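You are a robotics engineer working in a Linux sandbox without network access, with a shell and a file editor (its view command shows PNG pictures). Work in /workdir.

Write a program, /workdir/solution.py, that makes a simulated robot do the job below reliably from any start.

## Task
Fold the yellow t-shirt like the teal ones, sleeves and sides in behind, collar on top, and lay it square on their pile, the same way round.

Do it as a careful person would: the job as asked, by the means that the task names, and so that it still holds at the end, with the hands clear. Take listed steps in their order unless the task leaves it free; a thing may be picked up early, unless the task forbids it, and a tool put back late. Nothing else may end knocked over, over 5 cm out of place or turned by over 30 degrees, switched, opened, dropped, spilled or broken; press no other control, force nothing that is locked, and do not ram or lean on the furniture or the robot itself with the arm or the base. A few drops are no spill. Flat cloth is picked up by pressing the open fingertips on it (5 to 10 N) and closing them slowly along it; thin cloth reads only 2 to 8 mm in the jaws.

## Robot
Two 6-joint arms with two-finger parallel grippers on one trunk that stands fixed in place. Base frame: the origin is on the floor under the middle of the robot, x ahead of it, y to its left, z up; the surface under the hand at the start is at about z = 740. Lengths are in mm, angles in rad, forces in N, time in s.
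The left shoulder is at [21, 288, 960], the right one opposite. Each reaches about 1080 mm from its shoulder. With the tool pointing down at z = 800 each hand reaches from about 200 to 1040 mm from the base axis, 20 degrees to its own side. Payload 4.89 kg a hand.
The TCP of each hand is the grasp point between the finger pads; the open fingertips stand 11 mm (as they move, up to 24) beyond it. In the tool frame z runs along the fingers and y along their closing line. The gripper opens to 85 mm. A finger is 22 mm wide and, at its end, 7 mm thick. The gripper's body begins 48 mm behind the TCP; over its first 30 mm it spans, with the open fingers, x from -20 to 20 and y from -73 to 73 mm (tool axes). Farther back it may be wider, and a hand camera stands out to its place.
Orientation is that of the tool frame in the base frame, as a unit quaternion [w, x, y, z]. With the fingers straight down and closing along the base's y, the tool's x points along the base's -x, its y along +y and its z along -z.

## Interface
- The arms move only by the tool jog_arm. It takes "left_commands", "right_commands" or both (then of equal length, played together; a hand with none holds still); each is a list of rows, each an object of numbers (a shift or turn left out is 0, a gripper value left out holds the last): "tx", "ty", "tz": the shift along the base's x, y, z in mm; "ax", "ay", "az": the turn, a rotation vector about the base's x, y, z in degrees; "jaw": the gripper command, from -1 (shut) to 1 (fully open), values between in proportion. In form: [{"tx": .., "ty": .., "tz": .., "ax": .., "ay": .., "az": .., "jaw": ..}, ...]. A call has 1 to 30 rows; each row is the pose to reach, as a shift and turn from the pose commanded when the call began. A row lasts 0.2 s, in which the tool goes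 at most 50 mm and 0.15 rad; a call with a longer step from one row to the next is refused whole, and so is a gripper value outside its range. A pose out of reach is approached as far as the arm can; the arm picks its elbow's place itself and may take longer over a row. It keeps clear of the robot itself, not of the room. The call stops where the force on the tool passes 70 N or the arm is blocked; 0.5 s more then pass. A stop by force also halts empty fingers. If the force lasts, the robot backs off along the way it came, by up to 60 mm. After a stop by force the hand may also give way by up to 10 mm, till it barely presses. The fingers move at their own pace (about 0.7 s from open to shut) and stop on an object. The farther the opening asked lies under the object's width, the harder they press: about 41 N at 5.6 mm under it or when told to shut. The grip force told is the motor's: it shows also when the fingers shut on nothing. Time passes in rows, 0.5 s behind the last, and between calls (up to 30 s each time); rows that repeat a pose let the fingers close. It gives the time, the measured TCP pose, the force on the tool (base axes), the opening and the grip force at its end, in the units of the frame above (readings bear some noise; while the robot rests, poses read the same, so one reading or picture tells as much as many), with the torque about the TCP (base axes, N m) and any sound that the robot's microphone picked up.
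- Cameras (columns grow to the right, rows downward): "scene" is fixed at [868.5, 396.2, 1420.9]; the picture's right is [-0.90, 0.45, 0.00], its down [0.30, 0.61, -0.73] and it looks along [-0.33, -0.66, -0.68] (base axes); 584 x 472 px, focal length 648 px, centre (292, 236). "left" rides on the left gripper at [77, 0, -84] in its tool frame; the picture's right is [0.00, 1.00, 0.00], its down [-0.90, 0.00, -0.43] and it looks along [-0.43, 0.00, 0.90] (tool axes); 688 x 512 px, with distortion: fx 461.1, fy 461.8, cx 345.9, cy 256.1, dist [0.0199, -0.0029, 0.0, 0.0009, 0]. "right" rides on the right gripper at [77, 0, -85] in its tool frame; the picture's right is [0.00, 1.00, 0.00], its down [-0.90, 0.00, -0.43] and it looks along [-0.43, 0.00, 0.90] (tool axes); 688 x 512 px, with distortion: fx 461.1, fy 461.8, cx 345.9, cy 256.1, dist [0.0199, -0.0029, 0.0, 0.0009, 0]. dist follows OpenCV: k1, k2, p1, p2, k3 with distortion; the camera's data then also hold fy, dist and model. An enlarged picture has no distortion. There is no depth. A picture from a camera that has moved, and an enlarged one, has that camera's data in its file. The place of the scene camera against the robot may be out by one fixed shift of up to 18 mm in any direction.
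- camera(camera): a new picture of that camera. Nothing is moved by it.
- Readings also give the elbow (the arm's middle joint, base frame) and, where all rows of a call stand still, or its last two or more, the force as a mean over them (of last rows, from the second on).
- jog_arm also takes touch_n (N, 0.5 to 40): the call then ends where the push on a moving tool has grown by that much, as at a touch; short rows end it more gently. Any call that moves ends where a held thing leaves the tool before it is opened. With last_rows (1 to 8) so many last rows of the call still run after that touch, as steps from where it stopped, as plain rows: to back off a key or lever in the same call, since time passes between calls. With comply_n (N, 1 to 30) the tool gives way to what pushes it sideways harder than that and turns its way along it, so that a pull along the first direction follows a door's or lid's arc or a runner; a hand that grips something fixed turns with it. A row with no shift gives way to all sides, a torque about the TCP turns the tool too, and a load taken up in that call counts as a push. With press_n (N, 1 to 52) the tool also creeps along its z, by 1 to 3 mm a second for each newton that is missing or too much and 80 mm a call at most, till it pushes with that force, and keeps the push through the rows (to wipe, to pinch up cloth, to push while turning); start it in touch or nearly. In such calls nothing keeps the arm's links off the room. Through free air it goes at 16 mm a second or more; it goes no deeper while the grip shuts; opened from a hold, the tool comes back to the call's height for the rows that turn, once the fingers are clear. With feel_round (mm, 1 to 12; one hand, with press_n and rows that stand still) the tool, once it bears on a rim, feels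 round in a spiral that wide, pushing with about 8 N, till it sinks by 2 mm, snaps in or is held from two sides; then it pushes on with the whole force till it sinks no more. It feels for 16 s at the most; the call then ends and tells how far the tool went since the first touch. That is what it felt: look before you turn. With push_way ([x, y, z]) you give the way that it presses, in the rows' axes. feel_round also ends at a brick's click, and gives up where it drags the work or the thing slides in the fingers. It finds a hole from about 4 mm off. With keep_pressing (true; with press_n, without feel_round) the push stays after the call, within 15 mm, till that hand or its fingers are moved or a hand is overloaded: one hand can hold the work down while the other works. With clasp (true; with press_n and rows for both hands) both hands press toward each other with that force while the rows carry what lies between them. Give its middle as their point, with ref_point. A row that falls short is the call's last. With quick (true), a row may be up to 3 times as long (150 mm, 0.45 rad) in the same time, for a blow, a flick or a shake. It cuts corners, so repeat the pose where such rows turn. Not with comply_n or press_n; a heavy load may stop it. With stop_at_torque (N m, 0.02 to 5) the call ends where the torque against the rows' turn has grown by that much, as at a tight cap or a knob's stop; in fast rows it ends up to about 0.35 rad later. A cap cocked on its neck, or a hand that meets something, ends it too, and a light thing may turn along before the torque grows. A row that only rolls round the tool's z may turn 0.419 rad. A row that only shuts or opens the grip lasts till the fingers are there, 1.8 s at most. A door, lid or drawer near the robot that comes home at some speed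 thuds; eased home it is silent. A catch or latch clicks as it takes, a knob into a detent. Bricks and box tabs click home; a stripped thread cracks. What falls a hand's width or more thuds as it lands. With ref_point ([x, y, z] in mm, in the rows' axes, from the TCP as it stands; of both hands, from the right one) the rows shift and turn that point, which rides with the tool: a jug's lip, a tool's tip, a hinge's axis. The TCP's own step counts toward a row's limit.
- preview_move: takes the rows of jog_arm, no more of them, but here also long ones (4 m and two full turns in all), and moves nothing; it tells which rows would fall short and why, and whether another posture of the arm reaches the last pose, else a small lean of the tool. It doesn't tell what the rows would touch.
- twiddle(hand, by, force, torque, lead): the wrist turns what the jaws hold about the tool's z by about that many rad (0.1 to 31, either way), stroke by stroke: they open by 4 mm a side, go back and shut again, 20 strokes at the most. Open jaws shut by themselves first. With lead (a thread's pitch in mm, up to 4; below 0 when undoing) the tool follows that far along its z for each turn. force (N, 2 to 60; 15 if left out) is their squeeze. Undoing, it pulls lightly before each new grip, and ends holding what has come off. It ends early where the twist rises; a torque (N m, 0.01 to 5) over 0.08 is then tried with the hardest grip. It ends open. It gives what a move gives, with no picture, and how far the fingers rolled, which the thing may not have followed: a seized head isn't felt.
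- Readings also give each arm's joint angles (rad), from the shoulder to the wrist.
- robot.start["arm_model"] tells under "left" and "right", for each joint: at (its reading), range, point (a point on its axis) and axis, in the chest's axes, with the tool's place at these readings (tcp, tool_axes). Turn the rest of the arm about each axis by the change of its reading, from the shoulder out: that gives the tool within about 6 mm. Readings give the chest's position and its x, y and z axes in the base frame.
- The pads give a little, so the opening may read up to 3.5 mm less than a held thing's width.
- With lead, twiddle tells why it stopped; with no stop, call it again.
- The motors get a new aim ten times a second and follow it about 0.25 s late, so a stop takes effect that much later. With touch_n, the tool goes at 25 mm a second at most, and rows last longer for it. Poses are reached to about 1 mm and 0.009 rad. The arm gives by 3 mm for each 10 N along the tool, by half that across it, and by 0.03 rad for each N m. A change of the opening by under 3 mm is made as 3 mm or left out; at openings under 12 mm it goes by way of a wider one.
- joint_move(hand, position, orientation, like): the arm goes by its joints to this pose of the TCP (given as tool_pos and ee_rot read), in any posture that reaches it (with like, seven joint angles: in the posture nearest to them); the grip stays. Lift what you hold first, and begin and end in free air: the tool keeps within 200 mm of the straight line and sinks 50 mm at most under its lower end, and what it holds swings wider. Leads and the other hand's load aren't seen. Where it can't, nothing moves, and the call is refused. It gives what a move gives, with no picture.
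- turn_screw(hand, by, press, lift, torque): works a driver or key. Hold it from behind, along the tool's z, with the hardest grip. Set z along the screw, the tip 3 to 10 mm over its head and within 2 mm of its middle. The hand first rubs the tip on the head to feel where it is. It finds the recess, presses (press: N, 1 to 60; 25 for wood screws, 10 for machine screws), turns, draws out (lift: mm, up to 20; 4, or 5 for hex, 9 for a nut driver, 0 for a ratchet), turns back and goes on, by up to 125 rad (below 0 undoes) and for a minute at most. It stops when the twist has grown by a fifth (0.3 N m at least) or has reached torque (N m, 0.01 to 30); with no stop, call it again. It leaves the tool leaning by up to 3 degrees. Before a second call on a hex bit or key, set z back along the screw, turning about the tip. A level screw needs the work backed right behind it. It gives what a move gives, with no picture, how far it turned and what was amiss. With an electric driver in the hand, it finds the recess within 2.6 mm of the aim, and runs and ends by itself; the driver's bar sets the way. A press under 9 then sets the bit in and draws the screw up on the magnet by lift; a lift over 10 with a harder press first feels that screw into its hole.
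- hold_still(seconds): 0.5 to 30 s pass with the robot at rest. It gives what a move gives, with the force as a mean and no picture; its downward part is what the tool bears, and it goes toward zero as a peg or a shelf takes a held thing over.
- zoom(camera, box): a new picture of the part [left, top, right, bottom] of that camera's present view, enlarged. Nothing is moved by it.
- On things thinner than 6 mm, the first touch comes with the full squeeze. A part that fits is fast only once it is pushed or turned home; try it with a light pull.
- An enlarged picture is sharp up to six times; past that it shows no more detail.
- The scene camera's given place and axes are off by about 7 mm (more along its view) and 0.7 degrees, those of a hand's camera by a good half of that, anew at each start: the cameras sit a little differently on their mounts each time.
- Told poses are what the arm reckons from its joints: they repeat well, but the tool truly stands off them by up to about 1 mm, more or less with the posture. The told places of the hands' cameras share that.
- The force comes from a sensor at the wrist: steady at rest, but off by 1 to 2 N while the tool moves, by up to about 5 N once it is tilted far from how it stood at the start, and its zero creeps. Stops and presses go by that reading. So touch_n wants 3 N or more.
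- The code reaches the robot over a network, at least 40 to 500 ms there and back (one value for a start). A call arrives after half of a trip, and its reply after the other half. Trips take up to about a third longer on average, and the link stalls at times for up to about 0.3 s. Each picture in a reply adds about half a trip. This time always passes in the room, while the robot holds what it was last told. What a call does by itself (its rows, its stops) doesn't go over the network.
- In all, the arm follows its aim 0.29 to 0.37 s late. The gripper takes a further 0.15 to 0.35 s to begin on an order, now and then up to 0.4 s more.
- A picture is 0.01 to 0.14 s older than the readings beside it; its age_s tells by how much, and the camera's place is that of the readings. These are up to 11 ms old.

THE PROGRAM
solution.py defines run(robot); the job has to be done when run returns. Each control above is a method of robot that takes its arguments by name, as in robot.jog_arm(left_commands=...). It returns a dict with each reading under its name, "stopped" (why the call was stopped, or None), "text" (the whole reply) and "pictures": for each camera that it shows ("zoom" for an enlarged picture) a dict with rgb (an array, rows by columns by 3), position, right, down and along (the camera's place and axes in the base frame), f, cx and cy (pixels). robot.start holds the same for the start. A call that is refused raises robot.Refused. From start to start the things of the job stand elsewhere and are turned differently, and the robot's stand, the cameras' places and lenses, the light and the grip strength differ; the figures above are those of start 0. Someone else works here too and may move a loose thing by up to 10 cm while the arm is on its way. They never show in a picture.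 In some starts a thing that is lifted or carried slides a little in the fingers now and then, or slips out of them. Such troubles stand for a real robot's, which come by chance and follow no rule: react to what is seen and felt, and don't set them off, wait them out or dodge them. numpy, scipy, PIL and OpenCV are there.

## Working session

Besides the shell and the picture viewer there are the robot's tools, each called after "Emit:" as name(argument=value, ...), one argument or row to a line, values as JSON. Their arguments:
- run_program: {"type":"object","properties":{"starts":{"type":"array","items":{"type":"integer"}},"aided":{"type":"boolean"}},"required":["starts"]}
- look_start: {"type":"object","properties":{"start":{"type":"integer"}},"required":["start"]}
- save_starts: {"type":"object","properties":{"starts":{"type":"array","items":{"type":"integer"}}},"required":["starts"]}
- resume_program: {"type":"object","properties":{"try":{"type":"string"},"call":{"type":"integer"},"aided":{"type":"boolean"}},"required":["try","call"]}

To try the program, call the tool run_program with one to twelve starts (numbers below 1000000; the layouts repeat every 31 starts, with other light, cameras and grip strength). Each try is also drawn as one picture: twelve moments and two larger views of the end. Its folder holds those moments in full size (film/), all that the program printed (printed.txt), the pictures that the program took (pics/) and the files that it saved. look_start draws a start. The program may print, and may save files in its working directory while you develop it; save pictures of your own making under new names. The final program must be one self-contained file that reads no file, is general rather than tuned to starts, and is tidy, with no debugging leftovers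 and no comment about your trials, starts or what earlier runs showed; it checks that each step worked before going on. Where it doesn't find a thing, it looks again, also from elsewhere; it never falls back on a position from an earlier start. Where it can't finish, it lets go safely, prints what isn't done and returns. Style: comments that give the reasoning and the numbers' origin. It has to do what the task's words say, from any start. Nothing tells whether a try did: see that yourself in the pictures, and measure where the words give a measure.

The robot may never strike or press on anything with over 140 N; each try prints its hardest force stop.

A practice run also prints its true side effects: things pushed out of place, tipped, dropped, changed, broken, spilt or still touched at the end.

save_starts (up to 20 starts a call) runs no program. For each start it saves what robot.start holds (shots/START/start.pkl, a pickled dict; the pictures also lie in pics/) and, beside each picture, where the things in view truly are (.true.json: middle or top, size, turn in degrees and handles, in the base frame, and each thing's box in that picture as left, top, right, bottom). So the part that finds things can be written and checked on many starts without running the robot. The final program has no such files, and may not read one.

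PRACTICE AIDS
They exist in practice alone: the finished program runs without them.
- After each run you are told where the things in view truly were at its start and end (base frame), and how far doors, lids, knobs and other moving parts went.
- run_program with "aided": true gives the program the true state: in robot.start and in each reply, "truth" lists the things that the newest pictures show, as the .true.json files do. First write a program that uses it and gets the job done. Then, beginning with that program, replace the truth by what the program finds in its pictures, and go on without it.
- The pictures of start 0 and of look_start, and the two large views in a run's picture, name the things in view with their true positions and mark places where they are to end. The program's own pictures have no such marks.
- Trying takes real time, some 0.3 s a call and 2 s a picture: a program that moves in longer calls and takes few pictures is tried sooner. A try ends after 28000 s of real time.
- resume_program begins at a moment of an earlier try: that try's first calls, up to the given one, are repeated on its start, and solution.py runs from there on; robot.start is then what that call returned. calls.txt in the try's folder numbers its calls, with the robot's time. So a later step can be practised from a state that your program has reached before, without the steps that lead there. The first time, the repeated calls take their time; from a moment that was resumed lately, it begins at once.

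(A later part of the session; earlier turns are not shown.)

```bash
cd /workdir; cut -c1-300 runs/030_start430/log.txt | grep -v "^FAULTS" | sed -n '120,215p'; sed -n 280,320p src/b_arms.py; sed -n 1,36p src/d_plan.py
```

```text
   jog 294.4 l [ 701  246 1200    3  -10    0] F[-1.0, -0.8, -0.3] w85.3 r [ 491 -599 1030  -20    0    0] F[-0.2, 0.0, 0.2] w85.3 
   jog 296.6 l [ 645  240 1195    3  -17   -1] F[-0.5, -0.9, 0.5] w85.3 r [ 490 -601 1030  -20    0    0] F[-0.2, 0.3, -0.4] w85.3 
shirt [644. 240.] 35385 True
FOLD [178. 405.] [[88.0, 88.0, 89.0, 89.0, 90.0, 90.0, 90.0, 90.0, 88.0, 88.0, 89.0, 90.0, 90.0], [81.0, 79.0, 80.0, 81.0, 81.0, 82.0, 82.0, 83.0, 83.0, 83.0, 84.0, 84.0, 83.0]]
   jog 299.5 l [ 421  332 1111  -14  -22    5] F[-0.7, -1.6, 0.5] w85.3 r [ 490 -600 1030  -20    0    0] F[-0.2, 0.1, -0.2] w85.3 
pile [370.32 345.77] 6.80 217.38 179.22
plan 173 12 {'left': [[733, 303, 757, -88, -26, -1], [288, 398, 804, -83, -20, 20]], 'right': [[738, 179, 757, 92, -27, 39], [303, 275, 804, 97, 20, 20]]}
way 6 9
   jog 306.5 l [734 303 802 -88 -26  -1] F[-1.4, -1.0, 0.9] w49.1 r [737 179 803  92 -28  39] F[-0.5, -0.4, -0.2] w49.1 
   jog 308.8 l [733 303 764 -88 -26  -1] F[-1.7, -1.5, 1.4] w49.1 r [738 179 763  92 -27  39] F[-0.3, -0.3, 0.0] w49.1 
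   jog 317.6 l [722 302 750 -88 -26  -1] F[-3.3, -2.6, 8.9] w8.4 r [728 178 750  92 -27  39] F[-0.1, -0.4, 5.5] w6.8 
   jog 323.0 l [289 399 802 -83 -20  20] F[0.3, -1.9, 3.4] w7.6 r [302 275 802  96  20  20] F[0.9, 1.2, 0.2] w5.9 
   jog 324.4 l [288 398 801 -83 -20  20] F[-1.7, -1.1, 2.0] w27.5 r [302 275 802  96  20  20] F[0.9, 0.4, -0.2] w25.9 
   jog 325.9 l [303 383 861 -83 -20  20] F[-1.4, -0.6, 1.4] w27.5 r [287 260 861  96  20  20] F[0.1, 0.3, -1.1] w25.9 
held True
   jog 331.4 l [ 416  335 1090  -13  -22    5] F[-1.1, -1.2, 0.5] w84.8 r [ 490 -601 1030  -20    0    0] F[-0.1, 0.2, -0.3] w84.8 
shirt [375. 356.] 30923 True
RESULT [ -8. 211.] [[83.0, 90.0, 90.0, 92.0, 95.0, 97.0, 99.0, 101.0, 103.0, 106.0, 107.0, 106.0], [75.0, 78.0, 76.0, 75.0, 76.0, 76.0, 77.0, 79.0, 81.0, 81.0, 84.0, 86.0]] [ -3. -12.   3. -17.  12.  -9.] size -9 -14 3 collar 48.0 print 2340.97 teal None
FETCH [374.62 355.85] True
plan 28 6 {'left': [[424, 362, 787, -9, 0, 0], [840, 80, 758, -9, 0, 0]]}
   jog 334.3 l [423 361 833  -9   0   0] F[-0.5, 0.0, -0.3] w48.1 r [ 490 -600 1030  -20    0    0] F[-0.6, -0.4, -0.3] w48.1 
   jog 336.6 l [425 362 794  -9   0   0] F[-0.4, 0.2, 0.8] w48.1 
   jog 344.4 l [425 362 787  -9   0   0] F[-0.1, -2.2, 7.1] w4.9 
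   jog 351.1 l [839  80 756  -9   0   0] F[-0.3, 0.4, 0.0] w4.3 
   jog 352.5 l [840  80 756  -9   0   0] F[-0.1, -0.1, -0.4] w24.3 
   jog 353.9 l [839  80 816  -9   0   0] F[-0.1, 0.1, -1.0] w24.8 r [ 491 -599 1030  -20    0    0] F[-0.2, -0.4, 0.0] w48.1 
held True
   jog 357.3 l [ 675  283 1200  -13  -10    2] F[-0.8, -0.4, 0.3] w85.3 r [ 490 -600 1030  -20    0    0] F[0.3, 0.2, -0.2] w84.8 
shirt [712. 196.] 48257 True
OPEN [array([607.62, 357.49]), array([879.28,  69.59])]
FETCH [607.62 357.49] False
plan 0 52 {'left': [[608, 357, 745, -7, 0, 0], [840, 80, 758, -7, 0, 0]]}
   jog 362.0 l [608 357 791  -6   0   0] F[-0.2, -0.1, -0.2] w35.9 r [ 490 -600 1030  -20    0    0] F[0.3, -0.5, 0.0] w35.9 
   jog 364.3 l [608 358 752  -7   0   0] F[-0.2, -0.2, 0.7] w35.9 
   jog 367.4 l [608 358 745  -7   0   0] F[0.7, 0.9, 6.3] w3.5 
   jog 374.3 l [839  80 756  -7   0   0] F[-0.9, 0.7, 1.4] w3.5 
   jog 375.7 l [839  80 755  -7   0   0] F[0.0, -0.1, -0.1] w23.2 
   jog 377.1 l [839  80 814  -7   0   0] F[-0.4, 0.0, -0.6] w23.5 r [ 490 -600 1030  -20    0    0] F[-0.3, 0.2, -0.6] w35.9 
held True
   jog 380.5 l [ 674  283 1201  -12  -10    2] F[-1.0, -0.5, 0.3] w85.3 r [ 490 -600 1030  -20    0    0] F[-0.6, -0.5, -0.7] w85.3 
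shirt [719. 234.] 61435 True
hem? [640. 154.] [877.  61.] {'bow': (31.50), 'width': (255.16), 'seam': (0.06), 'flaw': (109.57)} [[134.0, 247.0, 266.0], [101.0, 53.0, -41.0]]
OPEN [array([649.84, 426.11]), array([861.08,  62.64])]
plan 256 19 {'left': [[650, 426, 740, 120, 0, 0], [952, 322, 754, -10, 14, 0]], 'right': [[861, 63, 740, 95, -2, 24], [514, 399, 754, -35, 0, 28]]}
   jog 392.8 l [650 426 785 120   0   0] F[-0.4, 0.4, -0.3] w29.7 r [861  63 784  95  -2  24] F[0.7, -0.1, 0.0] w30.0 
   jog 395.1 l [650 426 747 120   0   0] F[-0.2, 0.4, -0.1] w29.7 r [861  62 748  95  -2  24] F[-0.4, 0.0, 0.1] w30.0 
   jog 398.1 l [650 427 743 120   0   0] F[1.0, 0.9, 7.4] w3.2 r [861  62 746  95  -2  24] F[-0.9, -0.8, 8.0] w3.2 
   jog 401.1 l [ 738  383 1101   88    0    0] F[0.1, -0.3, -0.8] w2.7 r [ 721  -36 1100   63    0    0] F[-0.4, 0.2, -0.4] w3.2 
   jog 403.9 l [ 739  425 1101   88    0    0] F[-0.4, -2.7, -0.5] w2.7 r [ 719  -77 1100   63    0    0] F[0.2, 2.7, -1.1] w3.2 stopped in row 4 (right hand): the force on the tool changed by as much as was asked; the commanded pose now lies on the row's line, as far along as the tool got
stretch 419.34 502.72
   jog 411.8 l [957 279 782 -10  10 -10] F[-0.8, 0.4, -0.6] w2.7 r [494 359 802 -35 -25  24] F[0.7, -0.1, 0.3] w2.7 
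   jog 413.0 l [965 320 755 -10  10 -10] F[-0.9, 0.5, -0.9] w2.7 r [502 401 802 -35 -30  30] F[0.8, -1.2, -0.1] w2.7 
   jog 414.6 l [964 320 755 -10  10 -10] F[0.4, 0.6, -0.4] w22.7 r [502 400 802 -35 -30  30] F[0.0, -0.2, -0.1] w22.7 
   jog 415.9 l [957 328 815 -10  10 -10] F[0.3, 0.3, -1.3] w22.7 r [523 379 862 -35 -30  30] F[-0.5, -0.1, -0.2] w22.7 
held True
   jog 422.2 l [ 662  226 1200  -17  -10    3] F[-0.5, -0.5, -0.4] w85.3 r [ 490 -600 1031  -20    0    0] F[-0.1, 0.2, -1.2] w85.3 
   jog 424.3 l [ 674  272 1201  -14  -10    2] F[-1.1, -0.9, -0.3] w85.3 r [ 490 -600 1030  -20    0    0] F[-0.2, 0.2, -0.6] w85.3 
shirt [719. 261.] 98769 False
hem? [568. 100.] [872. 164.] {'bow': (28.47), 'width': (310.45), 'seam': (0.02), 'flaw': (83.70)} [[150.0, 111.0, 128.0], [215.0, 290.0, 248.0]]
hem? [791. 118.] [986. 311.] {'bow': (24.11), 'width': (273.79), 'seam': (0.01), 'flaw': (89.85)} [[227.0, 284.0, 302.0], [115.0, 83.0, 56.0]]
hem? [514. 422.] [568. 100.] {'bow': (44.30), 'width': (326.59), 'seam': (0.03), 'flaw': (62.95)} [[150.0, 131.0, 115.0], [178.0, 183.0, 181.0]]
OPEN [array([583.92, 109.05]), array([969.98, 311.49])]
plan 230 19 {'left': [[970, 311, 740, 28, 7, 4], [952, 322, 754, -10, 14, 0]], 'right': [[584, 109, 740, 183, 0, 0], [514, 399, 754, 145, 0, 28]]}
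   jog 439.1 l [975 309 903  28  15   4] F[-0.5, 1.1, 0.9] w30.0 r [584 108 862 183   0   0] F[-0.6, -0.6, 0.2] w30.0 stopped in row 30 (left hand): the arm was blocked (hand on something outside); the commanded pose is now the measured one
SETBACK a move fell short: stopped in row 30 (left hand): the arm was blocked (hand on something outside); the commanded pose is now the measured one
   jog 446.6 l [ 672  271 1203  -14  -12    3] F[-1.1, -0.3, 0.7] w85.3 r [ 490 -599 1031  -20    0    0] F[-0.3, 0.6, -0.1] w85.3 
shirt [719. 261.] 98855 False
hem? [567. 102.] [872. 165.] {'bow': (29.64), 'width': (311.65), 'seam': (0.02), 'flaw': (84.46)} [[150.0, 111.0, 129.0], [216.0, 291.0, 246.0]]
hem? [791. 118.] [984. 309.] {'bow': (23.16), 'width': (270.38), 'seam': (0.01), 'flaw': (89.94)} [[226.0, 283.0, 301.0], [117.0, 86.0, 58.0]]
hem? [514. 423.] [567. 102.] {'bow': (45.26), 'width': (325.53), 'seam': (0.03), 'flaw': (63.86)} [[149.0, 130.0, 114.0], [179.0, 184.0, 181.0]]
OPEN [array([586.92, 111.87]), array([965.35, 311.19])]
plan 260 15 {'left': [[965, 311, 740, 28, 7, 4], [952, 322, 754, -10, 0, 0]], 'right': [[587, 112, 740, 28, 0, 0], [514, 399, 754, -10, -30, 30]]}
   jog 457.1 l [958 310 908  27   7   4] F[-0.9, 0.0, 2.5] w39.2 r [584  97 904  27   0  -1] F[-1.2, -0.1, -0.7] w38.9 stopped in row 19 (left hand): the force on the tool passed its limit at 70 N (the readings are from after the stop); the commanded pose is now the measured one
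SETBACK a move fell short: stopped in row 19 (left hand): the force on the tool passed its limit at 70 N (the readings are from after the stop); the commanded pose is now the measured one
   jog 462.5 l [ 674  272 1198  -14  -11    3] F[-0.7, -1.0, -0.3] w85.3 r [ 491 -601 1028  -20   -1    0] F[-0.4, 0.2, -0.7] w84.8 
shirt [719. 261.] 98781 False
hem? [567. 102.] [873. 165.] {'bow': (29.90), 'width': (312.48), 'seam': (0.02), 'flaw': (84.73)} [[150.0, 112.0, 129.0], [216.0, 291.0, 245.0]]
hem? [791. 118.] [985. 311.] {'bow': (24.08), 'width': (273.90), 'seam': (0.01), 'flaw': (89.61)} [[227.0, 284.0, 301.0], [115.0, 84.0, 56.0]]
hem? [515. 423.] [567. 102.] {'bow': (45.30), 'width': (325.26), 'seam': (0.03), 'flaw': (63.51)} [[149.0, 130.0, 115.0], [178.0, 184.0, 181.0]]
OPEN [array([586.97, 116.70]), array([961.12, 310.97])]
plan 303 19 {'left': [[961, 311, 740, 27, 14, 7], [952, 322, 754, -10, 14, 0]], 'right': [[587, 117, 740, 27, 0, 0], [514, 399, 754, -10, 0, 28]]}
   jog 473.5 l [961 311 785  28  14   7] F[0.3, 1.0, -0.4] w48.3 r [588 117 784  27   0   0] F[0.0, -0.3, -0.4] w48.1 
   jog 475.8 l [962 311 747  27  14   8] F[0.3, 0.8, 0.3] w48.3 r [587 116 747  27   0   0] F[0.4, -0.1, 0.2] w48.1 
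   jog 479.4 l [962 311 745  27  14   8] F[-0.8, 2.1, 9.1] w4.3 r [588 118 741  27   0   0] F[-1.0, 1.1, 11.1] w3.5 
   jog 483.3 l [ 943  218 1097   18   42    0] F[2.0, 2.2, 0.5] w4.1 r [ 542   86 1099   18    0    0] F[-0.1, 0.3, -0.7] w3.5 
   jog 485.2 l [ 961  224 1098   18   42    0] F[-0.7, 1.3, 0.2] w4.1 r [ 524   80 1100   18    0    0] F[2.6, 0.8, -0.4] w3.5 stopped in row 2 (right hand): the force on the tool changed by as much as was asked; the commanded pose now lies on the row's line, as far along as the tool got
stretch 421.61 460.66
   jog 491.2 l [945 324 753 -10  14   0] F[0.6, 0.5, -0.3] w4.1 r [521 397 754 -10   0  28] F[0.2, 0.4, -0.9] w3.5 
   jog 492.8 l [945 324 753 -10  14   0] F[0.7, 0.5, -0.5] w24.0 r [521 397 754 -10   0  28] F[-0.1, 0.7, -0.2] w23.5 
   jog 494.2 l [933 323 812 -10  14   0] F[0.5, 0.5, -0.8] w24.0 r [521 376 814 -10   0  28] F[0.1, 0.1, -0.2] w23.5 
held True
   jog 500.3 l [ 663  226 1201  -18  -10    3] F[-0.6, -0.7, 0.1] w85.3 r [ 491 -600 1031  -20    0    0] F[0.4, 0.1, 0.0] w84.8 
shirt [708. 230.] 104577 False
hem? [531. 339.] [527.  86.] {'bow': (38.57), 'width': (253.21), 'seam': (0.02), 'flaw': (67.63)} [[184.0, 181.0, 171.0], [136.0, 139.0, 142.0]]
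hem? [527.  86.] [835.  55.] {'bow': (4.67), 'width': (309.28), 'seam': (0.12), 'flaw': (10.86)} [[155.0, 149.0, 145.0], [166.0, 167.0, 169.0]]
hem? [835.  55.] [972. 336.] {'bow': (68.63), 'width': (312.83), 'seam': (-0.00), 'flaw': (89.50)} [[185.0, 200.0, 219.0], [164.0, 115.0, 101.0]]
        """Follow the first of the ways (for both hands) that has room and that the robot finds in reach."""
        now = self.poses()
        rooms = [self.space.along({hand: [now[hand]] + way[hand] for hand in HANDS}) for way in ways]
        order = sorted(range(len(ways)), key=lambda k: -min(rooms[k], 9) // 3)
        passing = (k for k in order if rooms[k] > min(max(rooms), 0) - 25 and self.passes(ways[k]))
        pick = next(passing, order[0])
        if pick or rooms[pick] < 3: note("way", pick, round(rooms[pick]))  # DEV
        self.follow(ways[pick], opening=opening)

    def set_jaws(self, openings):
        self.jog(**{hand + "_commands": [jog_row(opening=opening)] for hand, opening in openings.items()})

    def withdraw(self, hands):
        """Draw the fingers back out of the cloth: along their length where there is room, else more steeply."""
        ways = []
        for height, share in itertools.product((60, 25), (1, 0.5, 0, -0.5)):
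            goal = self.poses()
            for hand in hands:
                goal[hand][:3] += at(-45 * share * rotation(goal[hand]).apply(UP), height)
            ways.append({hand: [goal[hand]] for hand in HANDS})
        self.take_best(ways)

    def travel(self, goals, opening):
        """Bring the empty hands to poses, over the things on the table; a hand without one is parked.
        Where they are in each other's way, they go one by one, by way of their parking places,
        or rise and sink slantwise from their own sides."""
        now, goal = self.poses(), {**PARK, **goals}
        ways = [[]] if all(norm(now[hand][:2] - goal[hand][:2]) < 40 for hand in HANDS) else []
        for slant, height in itertools.product((0, 0.2), (TRAVEL, LOW_TRAVEL)):
            start, end = ({hand: np.r_[pose[:2] + slant * (PARK[hand] - pose)[:2], max(pose[2], height), pose[3:]]
                           for hand, pose in poses.items()} for poses in (now, goal))
            ways.append([start, end])
            for hand, other in (HANDS, HANDS[::-1]):
                ways.append([start, {hand: end[hand], other: start[other]}, end])
                ways.append([start, {hand: start[hand], other: PARK[other]}, {hand: end[hand], other: PARK[other]}, end])
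            ways.append([start, PARK, end])
        self.take_best([{hand: [poses[hand] for poses in way + [goal]] for hand in HANDS} for way in ways], opening)

# ---------------------------------------------------------------- paths with cloth
# A track is one hand's way: a point, a height, a turn and a liked lean for each stop.
# A two-handed carry is a list of stations [x, y, z, line, span, trail]: the middle between the
# fingertips, the bearing from the right hand to the left (90 is side by side), their distance,
# and how far the fingers should lean toward the left of that line.

SIDE = {"left": 1.0, "right": -1.0}
UPRIGHT = np.zeros(2)


def station(middle, z, line, span, trail=0.0):
    return np.r_[middle[:2], z, 90.0 + wrap(line - 90.0), span, trail]


def between(left, right, z=TABLE):
    return station((left + right) / 2, z, bearing(left - right), norm((left - right)[:2]))


def hand_point(place, hand):
    return place[:2] + SIDE[hand] * place[4] / 2 * unit(place[3])


def hem_station(frame, turn=-90, span=HEM_SPAN):
    """The pinches on a hem. With the usual turn, the right hand has the corner left of the heading."""
    return station(frame.point(INSET, 0), TABLE, frame.heading + turn, span)


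def square_to(line, slack=0):
    """Yaws at which the jaws close at right angles to a line, and up to slack degrees off that, each
    with a cost: cloth that was pinched askew is laid down twisted."""
    thirds = range(-3, 4) if slack else [0]
    return [(line + slack * k / 3 + turn, 10 * k * k) for k in thirds for turn in (0, 180)]


def arc(start, end, way, height, count):
    """The track that turns a point of the cloth over like a page and lets go at a height. It is lower than
```

View /workdir/runs/030_start430/film.png

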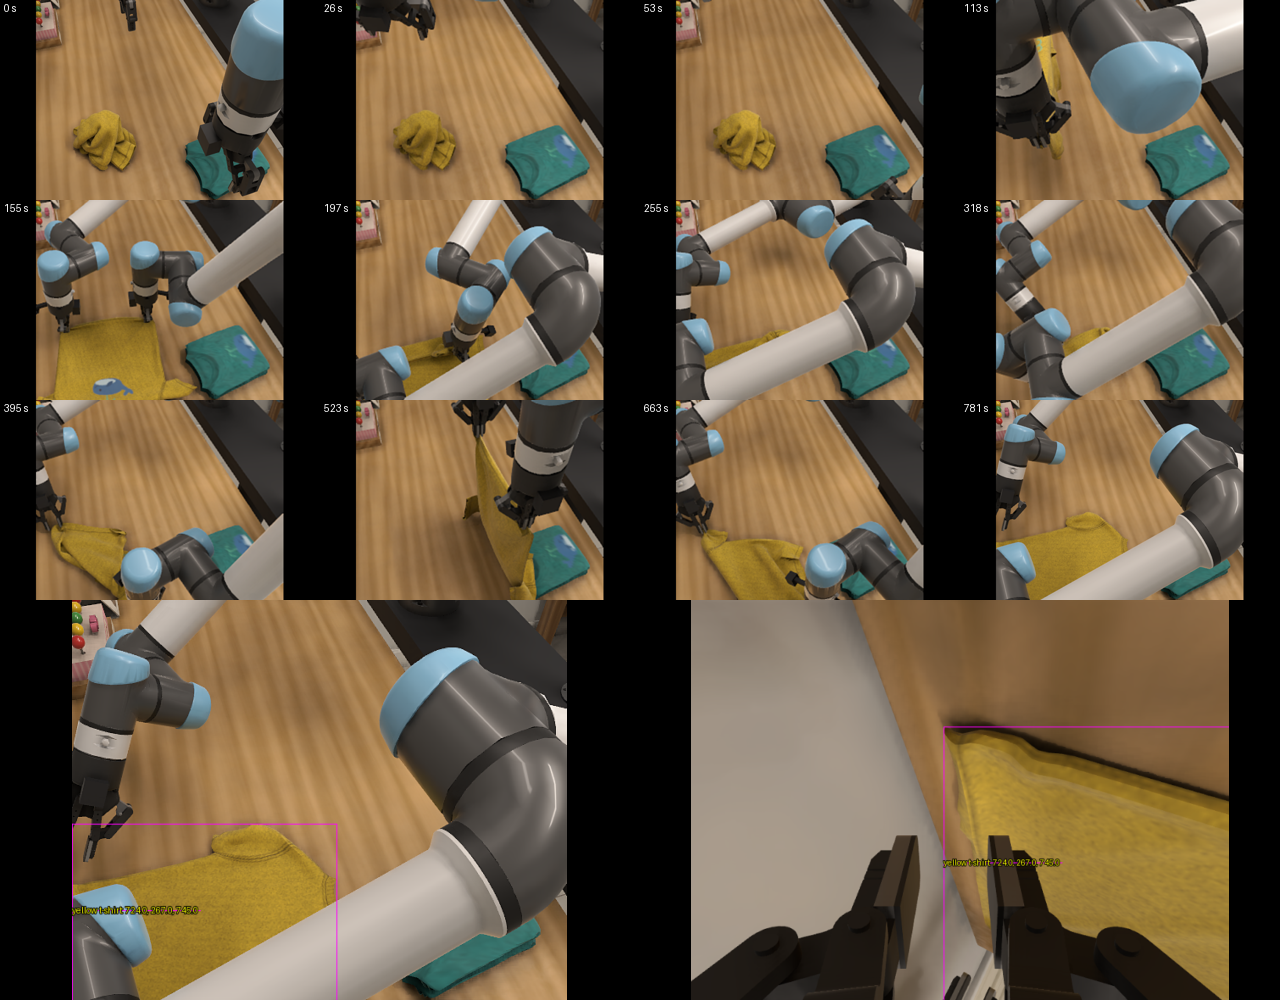

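```bash
cd /workdir; cut -c1-260 runs/030_start429/log.txt | grep -v "^FAULTS" | grep -v "^hem?" | awk '/^FETCH/{f=1} f' | grep -v "w2[0-9]\.[0-9] r\|w4[0-9]\.[0-9]" | sed -n '22,140p' | uniq -w 60 | cut -c1-230; grep -h "^benches\|^effort" runs/030_start429/log.txt
```

```text
OPEN [array([ 667.48, -194.08]), array([969.25,  87.24])]
plan 93 27 {'left': [[969, 87, 740, -162, 23, 7], [666, 157, 802, -65, 0, 0]], 'right': [[667, -194, 740, 43, 0, 0], [1006, -129, 754, 140, 28, 0]]}
   jog 417.2 l [ 970   87  786 -162   23    8] F[0.9, -1.4, 0.7] w30.4 r [ 668 -194  785   43    0    0] F[-0.1, 0.0, 0.3] w30.4 
   jog 419.6 l [ 969   87  747 -162   23    7] F[0.9, -0.9, 3.6] w30.4 r [ 668 -194  747   43    0    0] F[-0.2, 0.0, 0.1] w30.4 
   jog 430.8 l [ 969   87  747 -162   23    7] F[0.3, -0.4, 7.4] w3.9 r [ 668 -194  742   43    0    0] F[-0.6, -1.0, 6.9] w4.3 
   jog 433.7 l [ 834   76 1102 -138   14    0] F[0.5, -1.0, 0.1] w3.9 r [ 674 -305 1102   67    0    0] F[-0.1, 0.5, -0.6] w4.3 
   jog 436.8 l [ 854  121 1102 -138   14    0] F[-0.7, -3.6, 0.1] w3.9 r [ 656 -351 1101   67    0    0] F[1.5, 3.5, -0.2] w4.3 stopped in row 4 (right hand): the force on the tool changed by as much as was asked; the commanded po
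stretch 413.61 511.16
   jog 444.4 l [656 165 801 -65   0   0] F[0.7, -1.1, -0.1] w3.5 r [1016 -138  755  140   28    0] F[-1.0, -1.3, 0.5] w3.9 
held True
   jog 453.6 l [ 490  600 1029   20    0    0] F[0.3, -0.2, -0.3] w84.6 r [ 650 -142 1206   25   -4   -2] F[-0.2, 0.1, -0.2] w85.0 
shirt [777. -77.] 98359 True
OPEN [array([ 592.32, -133.69 ]), array([1027.80, -130.16])]
plan 114 10 {'left': [[592, -134, 740, 0, -8, 0], [666, 157, 802, -40, 0, 0]], 'right': [[1028, -130, 740, 0, 32, 0], [1006, -129, 754, -40, 28, 0]]}
   jog 473.8 l [ 592 -134  785    1   -8    0] F[0.3, 0.0, 0.2] w30.0 r [1029 -131  786    0   32    0] F[0.1, -2.1, 1.4] w29.6 
   jog 476.2 l [ 592 -133  747    1   -8    0] F[0.1, 0.4, 0.0] w30.0 r [1028 -130  747    0   32    0] F[0.1, -2.1, 3.5] w29.6 
   jog 479.4 l [ 593 -134  743    1   -8    0] F[-0.8, 1.0, 6.1] w3.1 r [1027 -129  747    1   32    0] F[0.4, -1.2, 7.1] w4.3 
   jog 482.2 l [ 534 -133 1102  -10    0    0] F[0.4, -0.5, 0.0] w3.1 r [ 965 -207 1101  -10   28    0] F[-0.8, -1.2, 0.0] w4.3 
   jog 484.7 l [ 506 -129 1102  -10    0    0] F[4.2, -0.7, -0.3] w3.1 r [ 994 -212 1101  -10   28    0] F[-3.2, -0.8, 0.2] w4.3 stopped in row 3 (left hand): the force on the tool changed by as much as was asked; the commanded po
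stretch 436.66 494.91
   jog 490.4 l [658 164 802 -40   0   0] F[0.7, -0.5, 0.3] w3.1 r [1013 -135  755  -40   28    0] F[-0.3, -1.6, 1.2] w3.9 
held True
   jog 497.4 l [ 490  599 1030   20    0    0] F[0.5, -0.7, 0.2] w84.6 r [ 651 -143 1207   25   -4   -2] F[0.0, 0.2, 0.2] w85.0 
shirt [750. -70.] 105122 True
body [312. 311. 311. 311. 310. 310. 311. 311. 311. 311. 311. 311. 312. 312. 313. 314. 315.] ((-4.31), (316.76)) 105121.59
SPREAD [ 657. -182.  740.  -37.  261.    0.] face up False
swap 12.48
plan 463 6 {'left': [[552, -104, 740, -27, 0, 0], [859, -231, 754, -190, 30, -30]], 'right': [[761, -261, 740, 143, 0, 0], [594, -135, 754, -20, 10, 10]]}
   jog 515.6 l [ 552 -104  785  -27    0    0] F[0.1, -0.4, 0.6] w30.0 r [ 762 -260  785  143    0    0] F[-0.4, 0.0, 0.3] w29.6 
   jog 518.0 l [ 552 -104  747  -27    0    0] F[0.3, -0.3, 0.3] w30.0 r [ 761 -260  747  143    0    0] F[0.0, -0.2, 0.5] w29.6 
   jog 526.2 l [ 552 -104  742  -27    0    0] F[1.2, -0.4, 6.1] w3.1 r [ 762 -261  742  143    1    0] F[0.9, 0.2, 6.1] w2.7 
   jog 533.2 l [ 981  204 1214 -157   37  -37] F[0.8, -1.5, 1.5] w3.1 r [ 709  154 1214   11   28   28] F[1.4, 0.1, -0.1] w2.3 
   jog 539.7 l [ 858 -232  752 -190   30  -30] F[0.6, 0.1, 4.3] w2.7 r [ 594 -135  751  -20   10   10] F[1.8, -0.2, 0.7] w2.3 
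held True
   jog 550.0 l [ 513  546 1022    6    2   -2] F[0.4, -0.5, 0.4] w84.6 r [ 653  -82 1194   26    2    1] F[-0.1, -0.3, 0.0] w85.0 
   jog 551.4 l [ 490  600 1030   20    0    0] F[0.6, -0.6, -0.2] w84.6 r [ 659  -77 1214   30    1    1] F[-0.4, -0.2, -0.3] w85.0 
shirt [798. -16.] 125775 False
body [306. 307. 308. 308. 309. 309. 309. 310. 311. 311. 311. 311. 311. 310. 310. 309. 348.] ((-20.26), (388.83)) 125774.63
SPREAD [ 737. -164.  740.  -19.  284.    0.] face up False
plan 240 11 {'left': [[871, -210, 740, -29, 28, -16], [780, 157, 754, 130, -13, -15]], 'right': [[603, -117, 740, -19, 23, -8], [997, -25, 754, 140, 42, 0]]}
   jog 562.3 l [ 871 -210  786  -29   28  -16] F[1.2, -1.2, 1.2] w30.4 r [ 603 -117  785  -19   23   -8] F[-0.4, -2.0, 1.1] w29.6 
   jog 564.7 l [ 871 -210  749  -29   28  -16] F[0.7, -1.0, 4.9] w30.4 r [ 602 -117  748  -19   22   -8] F[-0.2, -2.0, 2.1] w29.6 
   jog 572.1 l [ 870 -211  749  -30   28  -16] F[0.0, -1.2, 6.8] w3.5 r [ 602 -117  747  -19   23   -8] F[0.5, -2.1, 7.7] w3.9 
   jog 579.0 l [ 531 -161 1213  105   10  -10] F[0.6, -0.5, -0.2] w2.0 r [ 677 -394 1214  122    0    0] F[-0.8, 0.0, -0.1] w3.5 
   jog 584.4 l [780 158 750 130 -13 -16] F[-0.3, 0.1, 0.0] w2.0 r [997 -24 752 140  42   0] F[-1.1, -2.6, 3.0] w3.5 
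held True
   jog 592.6 l [ 490  600 1030   20    0    0] F[0.3, -0.6, -0.3] w84.6 r [ 674 -125 1207   26   -4   -2] F[-0.6, -0.2, 0.2] w85.0 
shirt [785. -67.] 116220 True
body [312. 314. 310. 302. 306. 309. 312. 315. 316. 317. 318. 317. 317. 317. 316. 319. 325.] ((5.41), (384.34)) 116219.93
SPREAD [896.  61. 740. 141. 247.   0.] face up False
plan 246 2 {'left': [[800, 138, 740, -39, 0, 0], [780, 157, 754, -40, -13, -15]], 'right': [[993, -16, 740, -19, 38, -13], [996, -24, 754, -20, 42, 0]]}
way 0 1
   jog 610.2 l [800 138 745 -38   0   0] F[0.7, -0.1, 7.8] w2.3 r [994 -16 750 -19  38 -13] F[-1.3, -4.5, 6.8] w3.1 
   jog 617.1 l [605 -52 977 -40  -1  -1] F[2.2, -2.2, 0.1] w2.3 r [ 821 -231  976  -20   -1   -1] F[-2.6, 1.1, 0.1] w3.1 
   jog 620.1 l [780 156 751 -40 -13 -15] F[1.8, -1.3, 0.2] w2.3 r [995 -23 753 -20  42   0] F[-3.2, -1.4, 4.3] w3.1 
held True
   jog 629.3 l [ 490  600 1030   20    0    0] F[-0.1, -0.5, -0.1] w85.0 r [ 675 -125 1207   25   -4   -2] F[-0.3, 0.1, 0.4] w85.0 
shirt [777. -53.] 112178 True
body [313. 311. 311. 311. 313. 316. 317. 318. 317. 317. 317. 316. 317. 322. 330. 335. 338.] ((0.14), (362.09)) 112178.15
OPEN [array([ 866.73, -240.79]), array([575.02,  -9.81 ])]
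plan 55 21 {'left': [[575, -10, 740, -38, 0, 0], [666, 157, 802, -40, 0, 0]], 'right': [[867, -241, 740, 142, 0, 0], [1006, -129, 754, 140, 28, 0]]}
   jog 651.4 l [577 -10 744 -38   0   0] F[0.7, -1.0, 6.1] w5.9 r [ 867 -241  742  142    0    0] F[-2.3, -0.7, 7.9] w4.7 
   jog 654.4 l [ 540  -49 1102  -39   -1    0] F[0.0, -0.4, -0.2] w5.9 r [ 831 -281 1100  141   10   10] F[0.0, -0.4, -0.1] w4.3 
   jog 657.0 l [ 515  -28 1101  -39    0    0] F[2.7, -2.8, -0.3] w5.9 r [ 858 -302 1102  141   10   10] F[-3.0, 2.4, -0.6] w4.3 stopped in row 3 (left hand): the force on the tool changed by as much as was asked; the commanded po
stretch 372.44 438.50
   jog 662.3 l [680 145 802 -40   0   0] F[0.1, -1.0, -0.5] w4.7 r [ 992 -117  754  140   28    0] F[-0.5, -1.2, 0.3] w4.3 
held True
   jog 670.5 l [ 490  599 1030   20    0    0] F[-0.2, -0.4, 0.0] w84.6 r [ 650 -142 1207   25   -4   -2] F[-1.2, 0.3, 0.2] w85.0 
shirt [742. -81.] 110197 True
body [313. 314. 315. 314. 313. 314. 314. 314. 314. 316. 316. 317. 318. 319. 320. 321. 321.] ((-3.76), (335.75)) 110197.05
SPREAD [ 660. -209.  740.  -34.  268.    0.] face up False
plan 256 2 {'left': [[770, -285, 740, -44, 17, -17], [780, 157, 754, 130, -13, -15]], 'right': [[549, -133, 740, -34, 20, -14], [996, -24, 754, 140, 42, 0]]}
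preview left hand would fall short: row 5 (row 5: the arm would meet the other arm; short by 126.0 mm and 0.15 rad; another posture of the arm reaches the la
way 8 16
   jog 685.0 l [ 716 -117  856  -32   14  -13] F[0.7, -0.5, 0.5] w30.0 r [ 490 -600 1030  -20    0    0] F[-0.6, -0.3, -0.2] w29.6 
   jog 689.2 l [ 770 -284  785  -44   17  -17] F[0.5, -1.0, 0.8] w30.0 r [ 549 -133  785  -35   20  -13] F[-0.8, -1.4, 0.9] w29.6 
   jog 691.6 l [ 770 -286  747  -45   17  -16] F[0.9, -0.7, 0.6] w30.0 r [ 550 -133  747  -34   20  -13] F[-0.6, -1.7, 1.4] w30.0 
   jog 698.8 l [ 771 -286  746  -45   18  -17] F[0.0, -0.2, 7.2] w3.9 r [ 550 -133  746  -34   20  -14] F[-0.5, -3.3, 7.4] w3.5 
   jog 700.9 l [ 770 -267  992  -34   22  -22] F[1.0, -1.1, 0.6] w3.5 r [ 543 -152  962  -28   17  -17] F[-0.7, -2.2, 0.6] w3.1  ('right hand out of reach, approached as far as the arm can', 'row 6 (row 6: the arm would meet the o
SETBACK a move fell short: out of reach
   jog 702.7 l [ 770 -266  894  -34   22  -22] F[0.7, -1.1, 0.5] w3.5 r [ 543 -152  870  -28   17  -17] F[-1.5, -1.5, 1.1] w3.1  ('left hand out of reach, approached as far as the arm can', 'row 5 (row 5: the arm would meet the ot
way 2 6
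preview right hand would fall short: row 2 (row 2: the arm would meet the other arm; short by 70.0 mm and 0.22 rad; no clear posture reaches the last pose fr
way 1 6
   jog 713.7 l [ 490  600 1030   20    0    0] F[0.4, -0.6, 0.1] w85.0 r [ 675 -125 1207   26   -4   -2] F[-0.6, 0.2, 0.4] w84.6 
   jog 714.8 l [ 490  600 1030   20    0    0] F[0.4, -0.4, 0.0] w85.0 r [ 675 -125 1206   26   -4   -2] F[-0.7, -0.1, -0.1] w84.6 
   jog 717.0 l [ 490  600 1030   20    0    0] F[0.1, -0.3, -0.3] w85.0 r [ 648 -186 1200   22  -10   -4] F[-0.8, 0.5, -0.5] w84.6 
shirt [ 690. -168.] 58414 True
OPEN [array([ 901.55, -259.37]), array([553.30, -53.00])]
plan 61 34 {'left': [[553, -53, 740, -31, 0, 0], [666, 157, 802, -40, 0, 0]], 'right': [[902, -259, 740, -31, 0, 0], [1006, -129, 754, -40, 28, 0]]}
   jog 729.9 l [553 -53 785 -30   0   0] F[0.1, -0.5, 0.2] w30.4 r [ 902 -259  785  -30    0    0] F[-0.8, -0.4, 0.5] w30.0 
   jog 732.2 l [553 -53 747 -31   0   0] F[0.0, -0.5, 0.0] w30.4 r [ 902 -259  747  -31    0    0] F[-0.3, 0.2, 0.0] w30.0 
   jog 739.6 l [554 -53 743 -31   0   0] F[0.5, -0.9, 8.3] w4.3 r [ 901 -260  740  -31    0    0] F[-0.7, 0.0, 6.1] w5.9 
   jog 742.5 l [ 521  -76 1102  -33    0    0] F[0.3, -0.7, -0.7] w3.9 r [ 862 -297 1102  -33   10   10] F[-0.5, 0.1, -0.2] w5.9 
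   jog 744.9 l [ 497  -61 1102  -33    0    0] F[3.0, -2.5, -0.5] w3.9 r [ 886 -312 1101  -33    9   10] F[-3.2, 1.8, -0.5] w5.9 stopped in row 3 (left hand): the force on the tool changed by as much as was asked; the commanded po
stretch 406.09 463.39
   jog 750.6 l [670 152 802 -40   0   0] F[0.5, -1.0, -0.6] w3.9 r [1001 -125  754  -40   28    0] F[-0.9, -1.7, -0.1] w5.9 
held True
   jog 758.4 l [ 489  600 1031   20    0    0] F[0.0, -0.5, -0.1] w85.0 r [ 651 -143 1207   25   -4   -2] F[-0.7, 0.2, 0.0] w85.0 
shirt [735. -49.] 100342 True
body [318. 318. 319. 318. 319. 320. 320. 319. 319. 319. 318. 318. 318. 318. 318. 317. 317.] ((-5.79), (296.05)) 100342.45
SPREAD [ 644. -149.  740.  -41.  275.    0.] face up False
swap 22.16
plan 587 14 {'left': [[540, -58, 740, -31, 0, 0], [859, -231, 754, -190, 30, -30]], 'right': [[748, -239, 740, 139, 0, 0], [594, -135, 754, -20, 20, 20]]}
   jog 781.1 l [541 -59 785 -31   0   0] F[-0.5, -0.6, -0.1] w30.0 r [ 747 -239  785  139    0    0] F[-0.3, 0.2, 0.0] w29.6 
   jog 783.5 l [541 -58 747 -31   0   1] F[0.3, -0.5, 0.3] w30.0 r [ 748 -238  747  139    0    0] F[-1.0, -0.3, 0.1] w29.6 
   jog 790.5 l [541 -59 742 -31   0   0] F[-0.1, 0.6, 7.0] w2.7 r [ 748 -239  743  139    0    0] F[-1.4, -0.3, 6.5] w4.3 
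   jog 797.4 l [ 982  210 1214 -160   39  -40] F[0.7, -1.7, 1.2] w2.3 r [ 705  162 1214   10   30   30] F[1.7, -0.1, -0.7] w2.3 
   jog 803.2 l [ 858 -231  752 -190   30  -30] F[1.0, 0.3, 4.0] w2.3 r [ 594 -135  751  -20   20   20] F[1.0, -0.6, 0.9] w2.3 
held True
   jog 813.5 l [ 513  546 1021    6    2   -2] F[0.5, -0.3, -0.2] w84.6 r [ 653  -82 1194   27    3    2] F[-0.8, -0.4, -0.3] w85.0 
   jog 815.0 l [ 490  600 1030   20    0    0] F[0.0, -0.9, -0.1] w84.6 r [ 659  -77 1214   30    1    0] F[-0.6, 0.4, -0.6] w85.0 
shirt [798. -11.] 124965 False
body [309. 310. 312. 312. 312. 313. 313. 313. 312. 312. 312. 311. 311. 311. 311. 310. 310.] ((-10.51), (400.46)) 124965.32
neck [128.68] 2.57
sleeves [(205.40), (202.98)]
SPREAD [ 738. -169.  740.  -19.  284.    0.] face up False
plan 354 4 {'left': [[872, -216, 740, -189, 39, -6], [780, 157, 754, -30, -13, -15]], 'right': [[604, -123, 740, -19, 38, -13], [997, -25, 754, 140, 42, 0]]}
preview right hand would fall short: row 13, 14 (row 13: the arm would meet the other arm; short by 45.0 mm and 0.07 rad; another posture of the arm reaches t
effort [860. 120.] 250.0 [(92, 22), (44, 21), (128, 2), (63, 11)]
effort [900.  80.] 230.0 [(166, 5), (70, 4), (105, 11), (36, 14)]
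effort [840. 180.] 260.0 [(78, 17), (53, 25), (150, -1), (97, 7)]
effort [920. 140.] 240.0 [(165, 5), (57, 22), (231, 3), (94, 2)]
effort [940.  20.] 220.0 [(1023, -26), (55, 13), (108, 6), (34, 16)]
effort [820. 120.] 270.0 [(115, 20), (884, -24), (145, 0), (94, 15)]
benches (492, array([860., 120.]), 250.0) (573, array([900.,  80.]), 230.0) (627, array([840., 180.]), 260.0) (731, array([920., 140.]), 240.0)
```

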